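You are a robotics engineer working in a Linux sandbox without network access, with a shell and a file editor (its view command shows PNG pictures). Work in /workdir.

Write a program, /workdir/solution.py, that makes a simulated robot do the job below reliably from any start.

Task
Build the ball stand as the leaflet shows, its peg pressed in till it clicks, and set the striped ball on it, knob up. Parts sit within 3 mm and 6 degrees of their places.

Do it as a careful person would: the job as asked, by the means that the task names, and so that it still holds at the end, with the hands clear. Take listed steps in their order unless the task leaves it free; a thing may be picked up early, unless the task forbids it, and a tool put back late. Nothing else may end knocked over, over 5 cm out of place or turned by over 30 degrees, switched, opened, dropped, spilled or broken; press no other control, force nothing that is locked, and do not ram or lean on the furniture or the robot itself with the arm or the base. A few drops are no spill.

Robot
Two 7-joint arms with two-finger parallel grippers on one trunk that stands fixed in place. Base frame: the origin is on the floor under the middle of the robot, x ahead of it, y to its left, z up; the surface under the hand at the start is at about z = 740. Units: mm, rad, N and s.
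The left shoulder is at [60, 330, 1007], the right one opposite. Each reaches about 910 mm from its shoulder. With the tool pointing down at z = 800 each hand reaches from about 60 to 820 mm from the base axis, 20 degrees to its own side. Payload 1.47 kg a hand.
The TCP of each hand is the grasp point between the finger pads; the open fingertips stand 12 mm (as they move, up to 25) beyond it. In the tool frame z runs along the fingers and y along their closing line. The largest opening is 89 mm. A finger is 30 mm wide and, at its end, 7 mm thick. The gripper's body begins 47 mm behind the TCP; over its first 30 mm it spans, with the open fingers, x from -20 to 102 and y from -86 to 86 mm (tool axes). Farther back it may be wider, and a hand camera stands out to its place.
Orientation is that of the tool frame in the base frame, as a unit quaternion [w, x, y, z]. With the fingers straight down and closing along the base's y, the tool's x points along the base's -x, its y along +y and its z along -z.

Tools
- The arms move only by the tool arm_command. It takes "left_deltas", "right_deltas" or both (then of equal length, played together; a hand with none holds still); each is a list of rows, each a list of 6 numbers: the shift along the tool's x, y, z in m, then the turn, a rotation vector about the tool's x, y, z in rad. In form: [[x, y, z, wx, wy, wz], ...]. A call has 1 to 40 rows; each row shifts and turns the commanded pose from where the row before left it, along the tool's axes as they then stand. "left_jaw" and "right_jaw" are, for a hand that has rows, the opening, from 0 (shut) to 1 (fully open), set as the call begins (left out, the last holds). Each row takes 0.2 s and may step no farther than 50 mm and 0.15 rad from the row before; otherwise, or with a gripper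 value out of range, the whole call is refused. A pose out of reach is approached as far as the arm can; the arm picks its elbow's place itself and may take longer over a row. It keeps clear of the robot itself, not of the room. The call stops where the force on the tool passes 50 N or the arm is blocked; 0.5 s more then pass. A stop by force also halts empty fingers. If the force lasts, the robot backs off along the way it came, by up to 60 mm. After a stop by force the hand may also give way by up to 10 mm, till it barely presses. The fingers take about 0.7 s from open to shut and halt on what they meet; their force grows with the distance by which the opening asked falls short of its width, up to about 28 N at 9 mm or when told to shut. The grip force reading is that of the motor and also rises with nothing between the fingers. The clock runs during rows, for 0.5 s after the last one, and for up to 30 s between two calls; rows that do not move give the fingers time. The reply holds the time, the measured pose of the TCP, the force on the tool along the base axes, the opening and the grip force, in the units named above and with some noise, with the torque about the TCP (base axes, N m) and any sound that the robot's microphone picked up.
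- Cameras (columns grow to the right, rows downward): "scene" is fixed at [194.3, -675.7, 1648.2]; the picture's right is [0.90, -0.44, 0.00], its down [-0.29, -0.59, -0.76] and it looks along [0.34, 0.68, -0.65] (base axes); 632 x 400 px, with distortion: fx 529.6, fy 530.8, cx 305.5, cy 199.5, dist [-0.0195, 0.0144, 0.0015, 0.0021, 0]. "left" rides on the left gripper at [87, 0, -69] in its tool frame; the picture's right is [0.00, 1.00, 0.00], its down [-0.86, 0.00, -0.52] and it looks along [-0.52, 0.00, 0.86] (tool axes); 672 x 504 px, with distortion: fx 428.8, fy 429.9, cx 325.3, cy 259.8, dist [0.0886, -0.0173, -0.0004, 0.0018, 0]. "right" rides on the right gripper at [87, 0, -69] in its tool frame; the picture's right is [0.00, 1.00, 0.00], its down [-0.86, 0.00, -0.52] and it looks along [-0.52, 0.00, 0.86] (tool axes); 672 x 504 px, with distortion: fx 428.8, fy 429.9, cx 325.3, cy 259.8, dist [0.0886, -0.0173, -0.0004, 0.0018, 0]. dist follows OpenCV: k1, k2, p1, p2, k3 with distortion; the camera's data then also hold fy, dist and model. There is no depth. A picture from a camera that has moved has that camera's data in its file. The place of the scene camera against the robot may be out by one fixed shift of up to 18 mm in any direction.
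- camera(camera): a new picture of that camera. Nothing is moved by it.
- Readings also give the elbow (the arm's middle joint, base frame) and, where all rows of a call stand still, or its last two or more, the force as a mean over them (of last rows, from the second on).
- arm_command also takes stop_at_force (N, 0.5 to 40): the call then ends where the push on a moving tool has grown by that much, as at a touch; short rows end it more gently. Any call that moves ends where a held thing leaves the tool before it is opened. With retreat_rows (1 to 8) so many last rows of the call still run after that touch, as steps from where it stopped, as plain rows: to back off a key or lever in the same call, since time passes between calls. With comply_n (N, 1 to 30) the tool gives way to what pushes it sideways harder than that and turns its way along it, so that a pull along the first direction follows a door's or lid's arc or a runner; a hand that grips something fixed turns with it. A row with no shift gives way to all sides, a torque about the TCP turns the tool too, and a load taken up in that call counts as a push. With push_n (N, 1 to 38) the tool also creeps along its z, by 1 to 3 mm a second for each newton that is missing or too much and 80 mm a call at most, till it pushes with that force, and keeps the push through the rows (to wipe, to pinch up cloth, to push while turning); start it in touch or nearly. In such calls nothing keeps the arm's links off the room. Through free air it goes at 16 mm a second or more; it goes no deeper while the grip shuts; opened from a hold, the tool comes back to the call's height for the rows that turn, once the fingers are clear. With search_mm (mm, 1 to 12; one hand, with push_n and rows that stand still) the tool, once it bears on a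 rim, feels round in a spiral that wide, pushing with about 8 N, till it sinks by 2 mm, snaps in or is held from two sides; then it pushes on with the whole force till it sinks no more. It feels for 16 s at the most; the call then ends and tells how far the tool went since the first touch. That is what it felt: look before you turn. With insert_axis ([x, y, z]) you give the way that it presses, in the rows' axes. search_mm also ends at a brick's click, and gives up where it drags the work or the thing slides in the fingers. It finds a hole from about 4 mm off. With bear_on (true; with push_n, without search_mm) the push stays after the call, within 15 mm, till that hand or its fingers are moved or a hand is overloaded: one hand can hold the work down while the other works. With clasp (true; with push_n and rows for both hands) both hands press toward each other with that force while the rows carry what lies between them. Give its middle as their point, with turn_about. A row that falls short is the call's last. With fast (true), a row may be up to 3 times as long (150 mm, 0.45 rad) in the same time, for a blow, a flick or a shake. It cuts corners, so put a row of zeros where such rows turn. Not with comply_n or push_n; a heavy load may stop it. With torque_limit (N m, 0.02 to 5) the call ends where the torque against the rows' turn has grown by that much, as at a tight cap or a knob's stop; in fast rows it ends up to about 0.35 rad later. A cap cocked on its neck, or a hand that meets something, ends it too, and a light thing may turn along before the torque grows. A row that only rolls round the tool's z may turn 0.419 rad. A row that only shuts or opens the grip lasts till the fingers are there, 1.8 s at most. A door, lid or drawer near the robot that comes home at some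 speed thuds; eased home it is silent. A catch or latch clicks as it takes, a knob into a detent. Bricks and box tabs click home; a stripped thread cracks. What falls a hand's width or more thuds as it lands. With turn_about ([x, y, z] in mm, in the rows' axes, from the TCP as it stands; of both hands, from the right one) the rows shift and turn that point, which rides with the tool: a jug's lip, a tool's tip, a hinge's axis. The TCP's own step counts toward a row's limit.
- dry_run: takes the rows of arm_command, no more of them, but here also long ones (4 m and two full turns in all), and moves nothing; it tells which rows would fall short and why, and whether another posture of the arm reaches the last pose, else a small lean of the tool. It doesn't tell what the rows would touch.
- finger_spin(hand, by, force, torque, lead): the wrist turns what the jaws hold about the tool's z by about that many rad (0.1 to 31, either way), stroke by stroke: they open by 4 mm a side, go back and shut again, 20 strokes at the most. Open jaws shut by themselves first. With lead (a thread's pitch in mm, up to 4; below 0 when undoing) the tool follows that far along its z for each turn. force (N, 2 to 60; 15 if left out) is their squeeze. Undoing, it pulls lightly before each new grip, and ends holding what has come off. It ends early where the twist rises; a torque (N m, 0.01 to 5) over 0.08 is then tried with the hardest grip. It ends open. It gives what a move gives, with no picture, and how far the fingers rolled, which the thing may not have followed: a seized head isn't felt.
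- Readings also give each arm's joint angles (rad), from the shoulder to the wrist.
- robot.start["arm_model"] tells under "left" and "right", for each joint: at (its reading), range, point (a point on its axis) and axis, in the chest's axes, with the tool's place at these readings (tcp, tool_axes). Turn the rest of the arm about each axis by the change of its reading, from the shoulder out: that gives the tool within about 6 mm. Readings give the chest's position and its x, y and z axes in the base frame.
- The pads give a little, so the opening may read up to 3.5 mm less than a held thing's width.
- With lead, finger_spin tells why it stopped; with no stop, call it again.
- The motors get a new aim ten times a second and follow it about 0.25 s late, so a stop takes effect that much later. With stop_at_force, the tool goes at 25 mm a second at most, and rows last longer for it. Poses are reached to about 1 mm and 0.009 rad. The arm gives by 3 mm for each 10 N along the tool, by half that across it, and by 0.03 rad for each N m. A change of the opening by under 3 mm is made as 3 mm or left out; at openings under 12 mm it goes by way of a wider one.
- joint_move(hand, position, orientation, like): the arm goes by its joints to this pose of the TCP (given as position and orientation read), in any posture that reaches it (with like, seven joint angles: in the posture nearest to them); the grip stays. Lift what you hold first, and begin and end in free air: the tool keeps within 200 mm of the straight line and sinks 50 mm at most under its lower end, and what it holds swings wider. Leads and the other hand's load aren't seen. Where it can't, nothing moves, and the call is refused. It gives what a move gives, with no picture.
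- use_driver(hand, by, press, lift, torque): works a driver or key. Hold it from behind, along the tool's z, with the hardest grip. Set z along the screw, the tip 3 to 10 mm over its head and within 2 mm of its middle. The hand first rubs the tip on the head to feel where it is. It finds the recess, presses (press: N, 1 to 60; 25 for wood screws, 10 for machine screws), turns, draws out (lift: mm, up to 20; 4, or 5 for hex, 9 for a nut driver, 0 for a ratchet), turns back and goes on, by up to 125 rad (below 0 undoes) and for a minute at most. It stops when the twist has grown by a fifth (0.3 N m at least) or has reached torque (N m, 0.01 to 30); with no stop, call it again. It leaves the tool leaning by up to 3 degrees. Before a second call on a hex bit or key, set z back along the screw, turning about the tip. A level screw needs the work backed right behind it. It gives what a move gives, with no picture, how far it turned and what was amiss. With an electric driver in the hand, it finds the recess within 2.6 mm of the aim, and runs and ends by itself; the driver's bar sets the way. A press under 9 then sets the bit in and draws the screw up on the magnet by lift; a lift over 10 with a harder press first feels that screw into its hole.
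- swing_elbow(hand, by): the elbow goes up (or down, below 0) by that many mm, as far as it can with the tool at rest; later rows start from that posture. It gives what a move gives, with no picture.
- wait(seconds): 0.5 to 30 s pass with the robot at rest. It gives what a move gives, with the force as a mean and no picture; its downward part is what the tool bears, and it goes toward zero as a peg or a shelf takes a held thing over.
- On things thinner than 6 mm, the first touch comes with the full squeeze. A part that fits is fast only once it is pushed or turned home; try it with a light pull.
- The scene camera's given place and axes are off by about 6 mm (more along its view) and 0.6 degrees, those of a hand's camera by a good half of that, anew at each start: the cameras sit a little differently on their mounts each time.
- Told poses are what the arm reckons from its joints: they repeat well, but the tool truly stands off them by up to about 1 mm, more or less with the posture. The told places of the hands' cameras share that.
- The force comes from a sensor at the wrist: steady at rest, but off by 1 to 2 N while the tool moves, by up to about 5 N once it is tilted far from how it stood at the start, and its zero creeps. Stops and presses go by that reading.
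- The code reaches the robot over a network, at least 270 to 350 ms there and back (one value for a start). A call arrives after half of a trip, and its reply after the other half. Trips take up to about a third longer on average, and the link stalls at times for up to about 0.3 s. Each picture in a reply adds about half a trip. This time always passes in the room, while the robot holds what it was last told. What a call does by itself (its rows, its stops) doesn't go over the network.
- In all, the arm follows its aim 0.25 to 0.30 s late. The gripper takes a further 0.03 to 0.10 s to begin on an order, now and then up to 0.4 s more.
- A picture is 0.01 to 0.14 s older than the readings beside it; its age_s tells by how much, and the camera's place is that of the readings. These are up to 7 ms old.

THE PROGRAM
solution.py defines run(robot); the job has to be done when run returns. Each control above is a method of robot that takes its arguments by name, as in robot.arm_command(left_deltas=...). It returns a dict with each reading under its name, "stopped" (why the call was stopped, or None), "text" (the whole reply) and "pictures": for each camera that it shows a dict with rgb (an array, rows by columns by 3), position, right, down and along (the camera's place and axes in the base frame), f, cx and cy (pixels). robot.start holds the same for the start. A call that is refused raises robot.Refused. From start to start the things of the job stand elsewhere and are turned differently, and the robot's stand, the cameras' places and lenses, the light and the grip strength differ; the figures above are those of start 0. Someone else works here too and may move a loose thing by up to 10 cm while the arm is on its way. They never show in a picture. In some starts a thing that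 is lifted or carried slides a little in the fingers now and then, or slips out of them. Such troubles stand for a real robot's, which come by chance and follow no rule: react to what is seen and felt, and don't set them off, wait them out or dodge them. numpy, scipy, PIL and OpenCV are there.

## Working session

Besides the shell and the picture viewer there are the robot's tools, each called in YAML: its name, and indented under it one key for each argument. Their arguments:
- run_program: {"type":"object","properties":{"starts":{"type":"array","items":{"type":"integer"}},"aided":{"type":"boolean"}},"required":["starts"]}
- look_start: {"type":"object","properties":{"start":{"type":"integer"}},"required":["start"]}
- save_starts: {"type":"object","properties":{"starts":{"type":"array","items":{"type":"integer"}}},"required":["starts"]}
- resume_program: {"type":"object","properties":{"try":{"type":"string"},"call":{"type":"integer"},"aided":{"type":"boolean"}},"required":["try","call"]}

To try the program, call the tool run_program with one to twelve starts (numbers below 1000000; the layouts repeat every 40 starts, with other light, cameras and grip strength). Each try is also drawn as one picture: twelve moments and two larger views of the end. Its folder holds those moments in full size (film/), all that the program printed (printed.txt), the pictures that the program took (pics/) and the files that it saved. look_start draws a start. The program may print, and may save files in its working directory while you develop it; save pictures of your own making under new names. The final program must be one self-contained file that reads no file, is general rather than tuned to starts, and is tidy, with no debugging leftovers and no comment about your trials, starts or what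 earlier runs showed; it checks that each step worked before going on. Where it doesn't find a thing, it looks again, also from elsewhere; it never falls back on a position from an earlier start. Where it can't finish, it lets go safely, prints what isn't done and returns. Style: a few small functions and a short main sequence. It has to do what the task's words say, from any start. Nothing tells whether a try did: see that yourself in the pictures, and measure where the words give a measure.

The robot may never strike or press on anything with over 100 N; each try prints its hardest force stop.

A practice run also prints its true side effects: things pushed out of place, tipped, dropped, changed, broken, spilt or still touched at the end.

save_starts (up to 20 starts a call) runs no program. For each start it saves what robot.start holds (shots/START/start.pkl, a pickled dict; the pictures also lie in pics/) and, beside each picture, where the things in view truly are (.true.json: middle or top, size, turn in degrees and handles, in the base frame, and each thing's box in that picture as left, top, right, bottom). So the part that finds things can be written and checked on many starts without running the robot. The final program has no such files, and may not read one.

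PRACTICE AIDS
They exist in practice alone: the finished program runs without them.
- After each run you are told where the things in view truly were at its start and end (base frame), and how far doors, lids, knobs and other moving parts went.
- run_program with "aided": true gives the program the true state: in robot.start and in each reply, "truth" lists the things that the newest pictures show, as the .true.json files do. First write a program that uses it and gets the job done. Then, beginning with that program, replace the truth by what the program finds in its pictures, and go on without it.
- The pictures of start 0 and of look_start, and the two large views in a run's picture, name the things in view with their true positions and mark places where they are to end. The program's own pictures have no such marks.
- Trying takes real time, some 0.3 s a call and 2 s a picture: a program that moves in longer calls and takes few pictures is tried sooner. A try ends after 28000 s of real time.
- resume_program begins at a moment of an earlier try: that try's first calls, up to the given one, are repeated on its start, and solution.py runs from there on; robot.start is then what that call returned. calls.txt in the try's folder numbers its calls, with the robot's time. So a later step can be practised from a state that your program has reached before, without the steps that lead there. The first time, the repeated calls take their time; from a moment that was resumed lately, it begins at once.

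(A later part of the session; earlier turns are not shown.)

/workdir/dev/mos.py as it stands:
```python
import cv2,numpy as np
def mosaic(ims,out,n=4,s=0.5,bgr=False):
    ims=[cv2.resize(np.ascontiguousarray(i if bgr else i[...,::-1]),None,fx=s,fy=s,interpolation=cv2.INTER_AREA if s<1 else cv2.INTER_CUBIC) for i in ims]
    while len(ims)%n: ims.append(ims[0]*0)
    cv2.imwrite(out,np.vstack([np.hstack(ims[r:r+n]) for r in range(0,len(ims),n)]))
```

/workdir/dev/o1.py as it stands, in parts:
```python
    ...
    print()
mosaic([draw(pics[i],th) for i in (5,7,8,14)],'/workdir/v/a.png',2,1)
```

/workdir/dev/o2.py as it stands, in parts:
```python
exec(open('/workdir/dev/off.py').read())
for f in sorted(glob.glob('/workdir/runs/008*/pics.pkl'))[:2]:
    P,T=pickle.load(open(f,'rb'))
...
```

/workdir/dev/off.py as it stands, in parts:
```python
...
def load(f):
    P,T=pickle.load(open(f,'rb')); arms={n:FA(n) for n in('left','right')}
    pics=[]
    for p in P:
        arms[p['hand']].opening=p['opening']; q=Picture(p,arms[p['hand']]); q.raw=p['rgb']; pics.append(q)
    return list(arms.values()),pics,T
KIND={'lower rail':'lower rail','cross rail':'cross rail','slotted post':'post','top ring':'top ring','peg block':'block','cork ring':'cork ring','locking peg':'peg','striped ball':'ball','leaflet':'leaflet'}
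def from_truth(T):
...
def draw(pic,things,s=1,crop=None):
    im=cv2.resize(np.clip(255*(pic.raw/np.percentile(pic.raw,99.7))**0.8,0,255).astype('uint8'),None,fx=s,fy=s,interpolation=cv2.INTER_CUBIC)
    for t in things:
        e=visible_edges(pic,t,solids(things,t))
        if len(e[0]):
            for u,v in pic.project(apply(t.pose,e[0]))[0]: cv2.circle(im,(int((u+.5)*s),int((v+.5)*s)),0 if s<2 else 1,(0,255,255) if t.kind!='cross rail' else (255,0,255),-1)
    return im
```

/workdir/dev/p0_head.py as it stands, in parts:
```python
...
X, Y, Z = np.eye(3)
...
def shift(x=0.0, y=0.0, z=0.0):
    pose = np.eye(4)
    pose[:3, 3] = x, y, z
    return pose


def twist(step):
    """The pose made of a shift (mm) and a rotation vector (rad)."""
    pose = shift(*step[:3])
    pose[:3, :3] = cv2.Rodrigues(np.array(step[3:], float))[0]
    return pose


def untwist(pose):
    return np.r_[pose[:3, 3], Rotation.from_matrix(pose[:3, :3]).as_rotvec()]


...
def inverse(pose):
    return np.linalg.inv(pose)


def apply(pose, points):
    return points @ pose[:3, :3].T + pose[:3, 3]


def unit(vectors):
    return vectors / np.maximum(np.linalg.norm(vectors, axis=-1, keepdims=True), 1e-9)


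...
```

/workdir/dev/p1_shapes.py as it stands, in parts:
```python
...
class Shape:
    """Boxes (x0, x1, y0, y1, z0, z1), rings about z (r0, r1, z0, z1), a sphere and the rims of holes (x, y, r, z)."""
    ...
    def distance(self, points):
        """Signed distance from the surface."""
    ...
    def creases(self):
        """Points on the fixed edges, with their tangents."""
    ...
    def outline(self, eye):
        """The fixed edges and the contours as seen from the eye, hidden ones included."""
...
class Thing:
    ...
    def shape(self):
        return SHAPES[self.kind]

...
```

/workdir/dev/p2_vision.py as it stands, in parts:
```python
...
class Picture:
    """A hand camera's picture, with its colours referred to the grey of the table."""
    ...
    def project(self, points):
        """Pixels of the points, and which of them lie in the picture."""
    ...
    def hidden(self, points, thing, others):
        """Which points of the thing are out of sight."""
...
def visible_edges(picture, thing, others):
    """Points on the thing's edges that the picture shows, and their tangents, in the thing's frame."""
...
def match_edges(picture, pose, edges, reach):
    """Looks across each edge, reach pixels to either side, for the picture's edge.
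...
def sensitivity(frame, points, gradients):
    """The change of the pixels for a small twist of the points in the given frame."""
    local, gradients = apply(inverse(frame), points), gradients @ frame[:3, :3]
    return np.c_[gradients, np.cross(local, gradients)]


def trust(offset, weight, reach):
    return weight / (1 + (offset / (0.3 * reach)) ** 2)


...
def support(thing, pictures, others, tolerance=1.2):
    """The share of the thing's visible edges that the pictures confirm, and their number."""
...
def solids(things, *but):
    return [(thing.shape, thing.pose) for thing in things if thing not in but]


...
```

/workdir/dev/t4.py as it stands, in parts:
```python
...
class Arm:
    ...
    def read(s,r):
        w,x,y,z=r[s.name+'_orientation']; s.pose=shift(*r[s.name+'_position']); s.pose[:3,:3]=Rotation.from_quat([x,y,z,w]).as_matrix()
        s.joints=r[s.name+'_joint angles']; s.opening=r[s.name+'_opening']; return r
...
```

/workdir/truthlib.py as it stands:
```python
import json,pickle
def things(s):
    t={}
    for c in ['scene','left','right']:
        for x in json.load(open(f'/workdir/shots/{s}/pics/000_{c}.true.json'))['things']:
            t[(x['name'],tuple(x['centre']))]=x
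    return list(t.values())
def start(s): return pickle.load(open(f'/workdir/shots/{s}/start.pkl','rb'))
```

```bash
cd /workdir && cat > dev/o3.py <<'E'
exec(open('/workdir/dev/off.py').read())
def calib2(arms, things, pictures, scene, lens=(0.02,5,5,0.02,1e-6,3)):
    leeway = np.concatenate([[3, 3, 3, 0.008, 0.008, 0.008]] * len(arms) + [ON_TABLE] * len(things)
                            + [[0.1, 0.1, 0.1, 2e-4, 2e-4, 2e-4]] * len(pictures)+[lens]*2)
    total = np.zeros(len(leeway))
    starts = [(shift(*thing.middle), thing.pose) for thing in things]
    base=[(p.focal.copy(),p.centre.copy(),np.array(p.lens,float)) for p in pictures]
    for reach in (10, 6, 3, 2,2):
        edges = [(i, j, visible_edges(picture, thing, solids(scene, thing)))
                 for i, picture in enumerate(pictures) for j, thing in enumerate(things)]
        for _ in range(3):
            normal, pull = np.diag(1 / leeway ** 2), -total / leeway ** 2; res=[]
            for i, j, seen in (e for e in edges if len(e[2][0]) > 10):
                picture = pictures[i]
                points, gradients, offset, weight = match_edges(picture, things[j].pose, seen, reach)
                by_camera = -sensitivity(picture.pose, points, gradients)
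                n=unit((gradients@picture.pose[:3,:3])[:,:2]); q=picture.project(points)[0]-picture.centre
                rad=(n*q).sum(1); r2=(q*q).sum(1)/430**2
                rows = np.c_[by_camera, sensitivity(starts[j][0], points, gradients), by_camera, rad,n,rad*r2,0*rad,-gradients[:,2]]
                a=arms.index(picture.arm)
                blocks = a, len(arms) + j, len(arms) + len(things) + i,len(arms) + len(things)+len(pictures)+a
                index = np.concatenate([6 * block + np.arange(6) for block in blocks])
                weighted = rows.T * trust(offset, weight, reach)
                normal[np.ix_(index, index)] += weighted @ rows
                pull[index] += weighted @ offset; res.append(np.abs(offset[weight>.5]))
            total += np.linalg.solve(normal, pull)
            steps = [twist(step) for step in total.reshape(-1, 6)]
            for arm in arms: arm.mount = steps.pop(0)
            for thing, (frame, pose) in zip(things, starts): thing.pose = frame @ steps.pop(0) @ inverse(frame) @ pose
            for picture,b in zip(pictures,base):
                picture.sway = steps.pop(0)
                l=total.reshape(-1,6)[-2+arms.index(picture.arm)]
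                picture.focal=b[0]*(1+l[0]);picture.centre=b[1]+l[1:3];picture.lens=b[2]+[l[3],0,0,0,0]
                if not hasattr(picture,'t0'): picture.t0=picture.told
                picture.told=shift(z=l[5])@picture.t0
    print('lens',total.reshape(-1,6)[-2:]*[100,1,1,100,1,1],'med res',np.median(np.concatenate(res)))
if __name__=='__main__':
  for f in sorted(glob.glob('/workdir/runs/008*/pics.pkl'))[1:4]:
    arms,pics,T=load(f); th=from_truth(T); p0=[t.pose.copy() for t in th]
    calib2(arms,[t for t in th if t.kind not in('ball','cork ring')],pics,th)
    for a in arms: print(untwist(a.mount)*[1,1,1,57.3,57.3,57.3])
    print('sway',np.std([untwist(p.sway)*[1,1,1,57.3,57.3,57.3] for p in pics],0))
    for t,p in zip(th,p0): print(' ',t.kind,t.pose[:2,3]-p[:2,3],round(support(t,pics,solids(th,t))[0],2),end=';')
    print()
E
python3 dev/o3.py
```

```text
lens [[ 0.88 -0.52  0.7  -0.16  0.   -0.03]
 [ 0.75 -0.88  0.33  0.01  0.    0.21]] med res 0.3928188160061836
[-1.43 -0.3  -0.53 -0.22 -0.26  0.02]
[-1.41  3.08 -0.7  -0.27 -0.23  0.05]
sway [0.14 0.13 0.07 0.01 0.01 0.01]
  lower rail [ 0.47 -0.43] 0.74;  cross rail [-0.12  0.46] 0.72;  post [ 0.55 -0.36] 0.75;  post [-0.09  0.08] 0.67;  post [ 0.23 -0.57] 0.76;  post [ 0.41 -0.41] 0.76;  top ring [ 0.45 -0.13] 0.75;  ball [0. 0.] 0.66;  peg [-0.39 -0.53] 0.6;  block [ 0.18 -0.18] 0.79;  cork ring [0. 0.] 0.76;
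lens [[ 0.92 -1.03  1.41  0.36  0.   -1.76]
 [ 0.51 -0.86  0.66  0.01  0.   -0.06]] med res 0.361129455268383
[-0.02  4.19 -5.26 -0.25  0.02  0.14]
[-2.56 -1.23 -1.53 -0.33  0.06 -0.16]
sway [0.25 0.22 0.1  0.02 0.02 0.01]
  lower rail [0.29 0.07] 0.66;  cross rail [0.29 1.14] 0.78;  post [0.11 0.49] 0.71;  post [0.49 1.01] 0.78;  post [0.05 0.44] 0.8;  post [0.13 1.01] 0.82;  top ring [0.64 0.23] 0.89;  ball [0. 0.] 0.58;  peg [0.62 0.01] 0.62;  block [ 0.5  -0.25] 0.77;  cork ring [0. 0.] 0.69;
lens [[ 0.57 -0.66  0.64 -0.01  0.    1.58]
 [ 0.24 -0.55  0.28 -0.05  0.    0.48]] med res 0.36816009506583214
[-0.13  0.87 -1.41 -0.18  0.02 -0.03]
[ 1.42  0.91 -0.74  0.27 -0.08  0.12]
sway [0.16 0.11 0.12 0.01 0.02 0.  ]
  lower rail [-0.4 -0.5] 0.66;  cross rail [ 0.04 -0.71] 0.64;  post [ 0.01 -0.33] 0.8;  post [-0.3  -0.54] 0.77;  post [ 0.02 -0.31] 0.79;  post [-0.02 -0.5 ] 0.84;  top ring [-1.1  -0.24] 0.77;  peg [ 1.   -1.27] 0.64;  block [-0.42 -0.67] 0.81;  cork ring [0. 0.] 0.72;
```

```bash
cd /workdir && cat > dev/o4.py <<'E'
exec(open('/workdir/dev/off.py').read())
D0=dict(L=76,W=10,H=24,n0=45.5,n1=64.5,nw=4,notch=10.5,lap=12,hole=4.1,bev=0.1,pw=9,slot=4.5,sd=24,ph=74,pin=4,pt=84,pbev=.1,ri=36,ro=67,rh=10,rr=55,rhole=4.75,shaft=3.75,sl=20,head=8,pl=34,bw=25,bh=24,ci=24,co=36,ch=14,R=48,col=12,c1=51,knob=8.5,kt=74)
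def bevel(sh,b):
    P,T=sh.creases(); 
    g=np.stack([sh.distance(P+0.3*a)-sh.distance(P-0.3*a) for a in (X,Y,Z)],-1)
    g=np.sign(np.round(g,3))*(np.abs(T).max(1)==1)[:,None]
    sh.edges=[P-b*g,T]; return sh
def make(d):
    def rail(z0,z1):
        half=[(d['notch'],d['n0'],-d['W'],d['W']),(d['n0'],d['n1'],-d['nw'],d['nw']),(d['n1'],d['L'],-d['W'],d['W'])]
        return bevel(Shape([(s*x0,s*x1,y0,y1,0,d['H']) for x0,x1,y0,y1 in half for s in(-1,1)]+[(-d['notch'],d['notch'],-d['W'],d['W'],z0,z1)],holes=[(0,0,d['hole'],z0),(0,0,d['hole'],z1)],spacing=1.513),d['bev'])
    w=d['pw']
    return {'lower rail':rail(0,d['lap']),'cross rail':rail(d['H']-d['lap'],d['H']),
      'post':bevel(Shape([(-w,w,-w,-d['slot'],0,d['sd']),(-w,w,d['slot'],w,0,d['sd']),(-w,w,-w,w,d['sd'],d['ph'])],[(0,d['pin'],d['ph'],d['pt'])],spacing=1.513),d['pbev']),
      'top ring':Shape(rings=[(d['ri'],d['ro'],0,d['rh'])],spacing=2,holes=[(*d['rr']*a,d['rhole'],z) for a in (X[:2],Y[:2],-X[:2],-Y[:2]) for z in (0,d['rh'])]),
      'peg':Shape(rings=[(0,d['shaft'],0,d['sl']),(0,d['head'],d['sl'],d['pl'])],spacing=1.013),
      'block':Shape([(-d['bw'],d['bw'],-d['bw'],d['bw'],0,d['bh'])],holes=[(0,0,4.1,d['bh'])],spacing=2.013),
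      'cork ring':Shape(rings=[(d['ci'],d['co'],0,d['ch'])],spacing=2),
      'ball':Shape(rings=[(0,d['col'],46.5,d['c1']),(0,d['knob'],d['c1'],d['kt'])],sphere=d['R'],spacing=2.013)}
def calib3(arms, things, pictures, lens):
    K=list(D0); d=dict(D0)
    leeway = np.concatenate([[3, 3, 3, 0.008, 0.008, 0.008]] * len(arms) + [ON_TABLE] * len(things)
                            + [[0.1, 0.1, 0.1, 2e-4, 2e-4, 2e-4]] * len(pictures)+[lens]*2+[[1.]*len(K)])
    total = np.zeros(len(leeway)); nk=len(leeway)-len(K)
    starts = [(shift(*thing.middle), thing.pose) for thing in things]
    base=[(p.focal.copy(),p.centre.copy(),np.array(p.lens,float),p.told) for p in pictures]
    for reach in (14,10,10, 6,6, 3,3,3, 2,2,2,2):
        SHAPES.update(make(d)); alt=[make({**d,k:d[k]+1e-4}) for k in K]
        normal, pull = np.diag(1 / leeway ** 2), -total / leeway ** 2; res=[]
        for i,picture in enumerate(pictures):
          for j,thing in enumerate(things):
            eye=apply(inverse(thing.pose),picture.pose[:3,3]); P,T=thing.shape.outline(eye)
            keep=picture.project(apply(thing.pose,P))[1]
            if keep.sum()<10: continue
            keep[keep]=~picture.hidden(apply(thing.pose,P[keep]),thing,solids(things,thing))
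            if keep.sum()<10: continue
            points, gradients, offset, weight = match_edges(picture, thing.pose, (P[keep],T[keep]), reach)
            dd=[]
            for a in alt:
                Q=a[thing.kind].outline(eye)[0]
                dd.append((((Q-P)[keep]/1e-4)@thing.pose[:3,:3].T*gradients).sum(1)*(reach<=6) if Q.shape==P.shape else 0*offset)
            by_camera = -sensitivity(picture.pose, points, gradients)
            n=unit((gradients@picture.pose[:3,:3])[:,:2]); q=picture.project(points)[0]-picture.centre
            rad=(n*q).sum(1); r2=(q*q).sum(1)/430**2
            rows = np.c_[by_camera, sensitivity(starts[j][0], points, gradients), by_camera, rad,n,rad*r2,0*rad,-gradients[:,2],np.clip(np.array(dd).T,-9,9)]
            a=arms.index(picture.arm)
            blocks = a, len(arms) + j, len(arms) + len(things) + i,len(arms) + len(things)+len(pictures)+a
            index = np.concatenate([6 * block + np.arange(6) for block in blocks]+[nk+np.arange(len(K))])
            weighted = rows.T * trust(offset, weight, reach)
            normal[np.ix_(index, index)] += weighted @ rows
            pull[index] += weighted @ offset; res.append(np.abs(offset[weight>.5]))
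        total += np.linalg.solve(normal, pull)
        B=total[:nk].reshape(-1,6); steps = [twist(step) for step in B]
        d={k:D0[k]+total[nk+i] for i,k in enumerate(K)}
        for arm in arms: arm.mount = steps.pop(0)
        for thing, (frame, pose) in zip(things, starts): thing.pose = frame @ steps.pop(0) @ inverse(frame) @ pose
        for picture,b in zip(pictures,base):
            picture.sway = steps.pop(0); l=B[-2+arms.index(picture.arm)]
            picture.focal=b[0]*(1+l[0]);picture.centre=b[1]+l[1:3];picture.lens=b[2]+[l[3],0,0,0,0];picture.told=shift(z=l[5])@b[3]
    print('lens',B[-2:]*[100,1,1,100,1,1],'med res',np.median(np.concatenate(res)))
    print({k:round(float(v),2) for k,v in d.items()})
for st in (3,9):
    arms,pics,T=load(f'/workdir/runs/008_start{st}/pics.pkl')
    if st==3:
      for i,p in enumerate(pickle.load(open('/workdir/runs/004_start3/pics.pkl','rb'))):
        if i>2: q=Picture(p,arms[i>6]); q.raw=p['rgb']; pics.append(q)
    th=from_truth(T); p0=[t.pose.copy() for t in th]
    calib3(arms,th,pics,(0.02,5,5,0.02,1e-6,3))
    for a in arms: print(untwist(a.mount)*[1,1,1,57.3,57.3,57.3])
    print('sway',np.std([untwist(p.sway)*[1,1,1,57.3,57.3,57.3] for p in pics],0))
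    for t,p in zip(th,p0): print(' ',t.kind,t.pose[:2,3]-p[:2,3],round(support(t,pics,solids(th,t))[0],2),end=';')
    print()
    if st==3:
        ims=[draw(pics[i],th,3) for i in (18,16,23,20)]
        cv2.imwrite('/workdir/v/a.png',np.vstack([np.hstack([ims[0][540:1440,850:1550],ims[1][330:1230,380:1080]])])[...,::-1])
E
time python3 dev/o4.py
```

```text
lens [[ 0.5  -0.59  1.67  0.29  0.   -2.59]
 [-0.02 -0.38  0.21 -0.16  0.   -1.61]] med res 0.2143518291413784
{'L': 76.02, 'W': 10.02, 'H': 23.2, 'n0': 44.61, 'n1': 63.5, 'nw': 4.04, 'notch': 10.53, 'lap': 11.23, 'hole': 3.95, 'bev': 0.15, 'pw': 9.25, 'slot': 4.08, 'sd': 24.62, 'ph': 74.18, 'pin': 3.94, 'pt': 82.86, 'pbev': 0.36, 'ri': 35.85, 'ro': 66.85, 'rh': 9.2, 'rr': 54.09, 'rhole': 4.57, 'shaft': 3.32, 'sl': 18.38, 'head': 7.65, 'pl': 31.47, 'bw': 24.84, 'bh': 23.2, 'ci': 23.78, 'co': 36.02, 'ch': 13.49, 'R': 47.93, 'col': 12.65, 'c1': 50.26, 'knob': 8.81, 'kt': 72.14}
[-0.1   4.71 -3.75 -0.24  0.09  0.15]
[-1.9  -0.53  0.18 -0.22  0.04 -0.14]
sway [0.3  0.2  0.14 0.02 0.02 0.01]
  lower rail [0.49 0.13] 0.79;  cross rail [-0.01  0.94] 0.88;  post [-0.3   0.42] 0.72;  post [0.33 1.05] 0.78;  post [-0.2   0.28] 0.77;  post [-0.1   1.06] 0.78;  top ring [0.19 0.21] 0.93;  ball [ 0.54 -0.22] 0.77;  peg [1.23 1.13] 0.69;  block [ 0.43 -0.17] 0.81;  cork ring [ 0.45 -0.32] 0.91;
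lens [[ 0.22 -0.54  0.03  0.04  0.   -0.36]
 [ 0.32 -0.72  0.    0.02  0.   -0.62]] med res 0.1845623329281807
{'L': 75.6, 'W': 9.79, 'H': 22.97, 'n0': 44.26, 'n1': 63.55, 'nw': 3.83, 'notch': 10.64, 'lap': 10.97, 'hole': 3.92, 'bev': -0.02, 'pw': 8.99, 'slot': 4.33, 'sd': 24.21, 'ph': 73.28, 'pin': 3.94, 'pt': 81.95, 'pbev': 0.24, 'ri': 35.66, 'ro': 66.77, 'rh': 9.09, 'rr': 53.93, 'rhole': 4.39, 'shaft': 3.33, 'sl': 18.18, 'head': 7.58, 'pl': 31.62, 'bw': 24.86, 'bh': 23.08, 'ci': 23.61, 'co': 36.01, 'ch': 13.41, 'R': 48.0, 'col': 12.0, 'c1': 51.0, 'knob': 8.5, 'kt': 74.0}
[ 0.65 -1.6  -5.02 -0.29 -0.38 -0.1 ]
[-0.55 -2.08  2.76  0.23  0.02 -0.17]
sway [0.13 0.1  0.07 0.01 0.01 0.01]
  lower rail [ 0.41 -0.89] 0.9;  cross rail [ 0.98 -0.21] 0.78;  post [ 0.62 -0.6 ] 0.8;  post [ 0.74 -0.71] 0.87;  post [ 0.44 -0.85] 0.79;  post [ 0.31 -1.08] 0.89;  top ring [ 0.71 -0.08] 0.82;  peg [ 1.37 -0.74] 0.85;  block [ 0.72 -0.49] 0.8;  cork ring [ 0.53 -0.33] 0.76;
real	4m45.208s
user	5m50.710s
sys	0m2.542s
```

View /workdir/v/a.png

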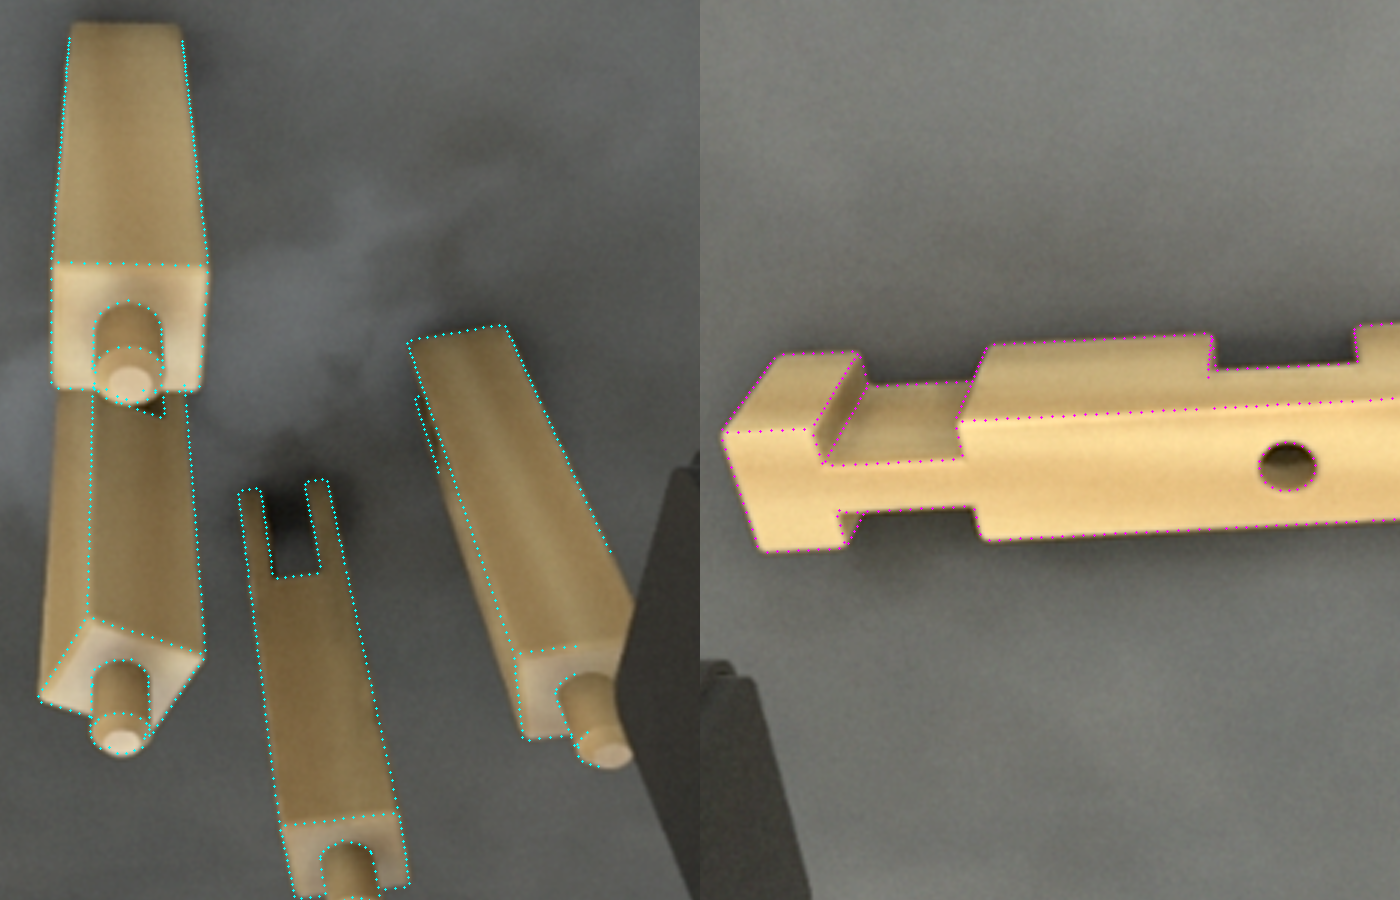

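```bash
cd /workdir; ls; ls dev runs; cat dev/p0_head.py dev/p1_shapes.py
```

```text
dev
pics
runs
shots
solution.py
start0
truthlib.py
v
dev:
base0.py
mos.py
o1.py
o2.py
o3.py
o4.py
off.py
p0_head.py
p1_shapes.py
p2_vision.py
rect.py
t1.py
t2.py
t3.py
t4.py

runs:
002_start1
004_start3
005_start3
006_start4
007_start13
008_start2
008_start23
008_start3
008_start34
008_start35
008_start9
"""Builds the ball stand of the leaflet and sets the striped ball on it.

Every part is a small solid model that is fitted to the edges in the hand cameras' pictures. Lengths are in mm
and poses are 4 x 4 matrices in the base frame.
"""
import itertools
from dataclasses import dataclass

import cv2
import numpy as np
from scipy.spatial.transform import Rotation

TABLE = 740.0
X, Y, Z = np.eye(3)


class Trouble(Exception):
    """A step did not work out."""


# ---------------------------------------------------------------- poses

def shift(x=0.0, y=0.0, z=0.0):
    pose = np.eye(4)
    pose[:3, 3] = x, y, z
    return pose


def twist(step):
    """The pose made of a shift (mm) and a rotation vector (rad)."""
    pose = shift(*step[:3])
    pose[:3, :3] = cv2.Rodrigues(np.array(step[3:], float))[0]
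    return pose


def untwist(pose):
    return np.r_[pose[:3, 3], Rotation.from_matrix(pose[:3, :3]).as_rotvec()]


def turn(axis, degrees):
    return twist(np.r_[0, 0, 0, np.radians(degrees) * axis])


def inverse(pose):
    return np.linalg.inv(pose)


def apply(pose, points):
    return points @ pose[:3, :3].T + pose[:3, 3]


def unit(vectors):
    return vectors / np.maximum(np.linalg.norm(vectors, axis=-1, keepdims=True), 1e-9)


def angle(a, b):
    return np.degrees(np.arccos(np.clip(unit(a) @ unit(b), -1, 1)))


def heading(vector):
    return np.degrees(np.arctan2(vector[1], vector[0]))


def wrap(degrees):
    return (degrees + 180) % 360 - 180


def apart(a, b):
    """Distance and angle (degrees) between two poses."""
    step = untwist(inverse(a) @ b)
    return np.linalg.norm(step[:3]), np.degrees(np.linalg.norm(step[3:]))


def on_table(x, y, yaw=0.0):
    return shift(x, y, TABLE) @ turn(Z, yaw)


def swing(a, b):
    """The shortest rotation vector that takes direction a to direction b."""
    return unit(np.cross(a, b)) * np.radians(angle(a, b))


def tool_pose(position, yaw, lean=(0, 0, 0)):
    """The tool pointing down, turned by yaw and then leant by a rotation vector."""
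    return twist(np.r_[position, lean]) @ turn(Z, yaw) @ turn(Y, 180)


def yaw_and_lean(pose):
    lean = swing(-Z, pose[:3, 2])
    return heading(-(twist(np.r_[0, 0, 0, -lean]) @ pose)[:3, 0]), lean


# ---------------------------------------------------------------- shapes

class Shape:
    """Boxes (x0, x1, y0, y1, z0, z1), rings about z (r0, r1, z0, z1), a sphere and the rims of holes (x, y, r, z)."""

    def __init__(self, boxes=(), rings=(), sphere=0, holes=(), spacing=1.5):
        self.boxes = np.sort(np.array(boxes, float).reshape(-1, 3, 2), axis=2)
        self.rings, self.sphere, self.holes, self.spacing = rings, sphere, holes, spacing
        corners = [*self.boxes.transpose(0, 2, 1).reshape(-1, 3), *([np.ones(3) * sphere, -np.ones(3) * sphere]
                                                                    if sphere else [])]
        corners += [(s * r, s * r, z) for _, r, z0, z1 in rings for s, z in ((-1, z0), (1, z1))]
        self.low, self.high = np.min(corners, axis=0), np.max(corners, axis=0)
        self.middle, self.radius = (self.low + self.high) / 2, np.linalg.norm(self.high - self.low) / 2
        self.edges = self.skin = None

    def distance(self, points):
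        """Signed distance from the surface."""
        def signed(*gaps):
            return np.sqrt(sum(np.maximum(g, 0) ** 2 for g in gaps)) + np.minimum(np.maximum.reduce(gaps), 0)
        x, y, z = np.moveaxis(points, -1, 0)
        best = np.sqrt(x * x + y * y + z * z) - self.sphere if self.sphere else np.full(x.shape, np.inf)
        for box in self.boxes:
            best = np.minimum(best, signed(*(np.maximum(lo - v, v - hi) for v, (lo, hi) in zip((x, y, z), box))))
        for r0, r1, z0, z1 in self.rings:
            r = np.hypot(x, y)
            best = np.minimum(best, signed(np.maximum((r0 or -r1) - r, r - r1), np.maximum(z0 - z, z - z1)))
        return best

    def surface(self):
        """Points spread over the surface, and its edges."""
        if self.skin is None:
            parts = [self.sphere * directions(500)] if self.sphere else []
            for box in self.boxes:
                grid = np.stack(np.meshgrid(*(np.linspace(lo, hi, int((hi - lo) / (4 * self.spacing)) + 2)
                                              for lo, hi in box)), -1).reshape(-1, 3)
                parts.append(grid[((grid == box[:, 0]) | (grid == box[:, 1])).any(axis=1)])
            for r0, r1, z0, z1 in self.rings:
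                for r in np.linspace(max(r0, 1), r1, int((r1 - r0) / 8) + 2):
                    parts += [circle((0, 0, z), r, 4 * self.spacing)[0]
                              for z in np.linspace(z0, z1, int((z1 - z0) / 6) + 2)]
            self.skin = np.concatenate(parts)
        return self.skin

    def creases(self):
        """Points on the fixed edges, with their tangents."""
        if self.edges is None:
            found = [circle((x, y, z), r, self.spacing) for x, y, r, z in self.holes]
            found += [circle((0, 0, z), r, self.spacing) for r0, r1, z0, z1 in self.rings
                      for r in (r0, r1) for z in (z0, z1) if r]
            for box, axis, i, j in itertools.product(self.boxes, range(3), (0, 1), (0, 1)):
                along, u, v = np.roll(np.eye(3), -axis, axis=0)
                corner = box[(axis + 1) % 3, i] * u + box[(axis + 2) % 3, j] * v
                points, tangents = segment(corner + box[axis, 0] * along, corner + box[axis, 1] * along, self.spacing)
                filled = sum(self.distance(points + 0.1 * (a * u + b * v)) < 0 for a in (-1, 1) for b in (-1, 1))
                found.append((points[filled % 2 == 1], tangents[filled % 2 == 1]))
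            self.edges = [np.concatenate(column) for column in zip(*found)]
        return self.edges

    def outline(self, eye):
        """The fixed edges and the contours as seen from the eye, hidden ones included."""
        found = [self.creases()]
        for _, r, z0, z1 in self.rings:
            if np.hypot(*eye[:2]) > 1.1 * r:
                for side in (-1, 1):
                    foot = r * turn(Z, heading(eye) + side * np.degrees(np.arccos(r / np.hypot(*eye[:2]))))[:3, 0]
                    found.append(segment(foot + z0 * Z, foot + z1 * Z, self.spacing))
        if self.sphere:
            ratio = self.sphere / np.linalg.norm(eye)
            points, tangents = circle(self.sphere * ratio * Z, self.sphere * np.sqrt(1 - ratio ** 2), self.spacing)
            facing = twist(np.r_[0, 0, 0, swing(Z, eye)])
            found.append((apply(facing, points), apply(facing, tangents)))
        return [np.concatenate(column) for column in zip(*found)]


def circle(centre, radius, spacing):
    t = np.linspace(0, 2 * np.pi, int(2 * np.pi * radius / spacing) + 4, endpoint=False)
    return centre + radius * np.c_[np.cos(t), np.sin(t), 0 * t], np.c_[-np.sin(t), np.cos(t), 0 * t]


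def segment(a, b, spacing):
    length = np.linalg.norm(b - a)
    steps = np.linspace(1.2, length - 1.2, int(max(length - 2.4, 0) / spacing) + 2)
    return a + steps[:, None] * unit(b - a), np.tile(unit(b - a), (len(steps), 1))


def directions(count):
    """Evenly spread unit vectors."""
    z, t = np.linspace(-1, 1, count), np.arange(count) * np.pi * (3 - np.sqrt(5))
    return np.c_[np.sqrt(1 - z * z) * np.cos(t), np.sqrt(1 - z * z) * np.sin(t), z]


NECK = 55.0  # from the stand's middle to a post


def rail_shape(z0, z1):
    """A rail whose middle is cut away but for the layer from z0 to z1."""
    half = [(10.5, NECK - 9.5, -10, 10), (NECK - 9.5, NECK + 9.5, -4, 4), (NECK + 9.5, 76, -10, 10)]
    return Shape([(s * x0, s * x1, y0, y1, 0, 24) for x0, x1, y0, y1 in half for s in (-1, 1)]
                 + [(-10.5, 10.5, -10, 10, z0, z1)], holes=[(0, 0, 4.1, z0), (0, 0, 4.1, z1)])


SHAPES = {
    "lower rail": rail_shape(0, 12),
    "cross rail": rail_shape(12, 24),
    "peg": Shape(rings=[(0, 3.75, 0, 20), (0, 8, 20, 34)], spacing=1),
    "post": Shape([(-9, 9, -9, -4.5, 0, 24), (-9, 9, 4.5, 9, 0, 24), (-9, 9, -9, 9, 24, 74)], [(0, 4, 74, 84)]),
    "top ring": Shape(rings=[(36, 67, 0, 10)], spacing=2,
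                      holes=[(*NECK * a, 4.75, z) for a in (X[:2], Y[:2], -X[:2], -Y[:2]) for z in (0, 10)]),
    "ball": Shape(rings=[(0, 12, 46.5, 51), (0, 8.5, 51, 74)], sphere=48, spacing=2),
    "cork ring": Shape(rings=[(24, 36, 0, 14)], spacing=2),
    "block": Shape([(-25, 25, -25, 25, 0, 24)], holes=[(0, 0, 4.1, 24)], spacing=2),
    "leaflet": Shape([(0, 1, -210, 210, 0, 297)], spacing=6),
}
LEAFLET_BULK = Shape([(0, 170, -210, 210, 0, 297)])

# The ways in which each kind of thing can lie on the table, the upright one first.
RAIL_RESTS = [np.eye(4), shift(0, 12, 10) @ turn(X, 90), shift(0, 0, 24) @ turn(X, 180)]
RESTS = {
    "lower rail": RAIL_RESTS,
    "cross rail": RAIL_RESTS,
    "peg": [shift(-17, 0, 8) @ turn(Y, 90), shift(0, 0, 34) @ turn(Y, 180)],
    "post": [np.eye(4)] + [shift(-42, 0, 9) @ turn(Y, 90) @ turn(Z, a) for a in (0, 90)],
    "top ring": [np.eye(4)],
    "ball": [shift(z=48)],
    "cork ring": [np.eye(4)],
    "block": [np.eye(4)],
    "leaflet": [turn(Y, 27)],
}


@dataclass(eq=False)
class Thing:
    kind: str
    pose: np.ndarray

    @property
    def shape(self):
        return SHAPES[self.kind]

    @property
    def middle(self):
        return apply(self.pose, self.shape.middle)

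    @property
    def solid(self):
        return LEAFLET_BULK if self.kind == "leaflet" else self.shape, self.pose


def nearness(points, solids, limit=30.0):
    """The distance of each point from the nearest of the (shape, pose) pairs, up to the limit."""
    flat = points.reshape(-1, 3)
    best = np.full(len(flat), float(limit))
    low, high = flat.min(axis=0, initial=np.inf), flat.max(axis=0, initial=-np.inf)
    for shape, pose in solids:
        middle = apply(pose, shape.middle)
        if np.linalg.norm(middle - np.clip(middle, low, high)) < shape.radius + limit:
            local = (flat - pose[:3, 3]) @ pose[:3, :3]
            near = ((local > shape.low - limit) & (local < shape.high + limit)).all(axis=1)
            if near.any():
                best[near] = np.minimum(best[near], shape.distance(local[near]))
    return best.reshape(points.shape[:-1])


def fingertip(opening):
    """How far the fingertips stand beyond the TCP."""
    return np.interp(opening, [0, 8, 27, 36, 53, 71, 89], [24.5, 25, 25, 24.4, 22.2, 18.2, 12])


def finger_boxes(opening):
    half, tip = opening / 2, fingertip(opening)
    parts = [(15, 0, 7, -42, 0), (9, 0, 14, -42, -11), (16, 2, 19, -62, -40), (8, 15, 32, -75, -46)]
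    return [(-x, x, s * (half + y0), s * (half + y1), tip + z0, tip + z1)
            for x, y0, y1, z0, z1 in parts for s in (-1, 1)]


CAMERA = shift(86.8, 0, -69.5) @ turn(Y, -31.13) @ turn(Z, 90)  # in the tool frame
```

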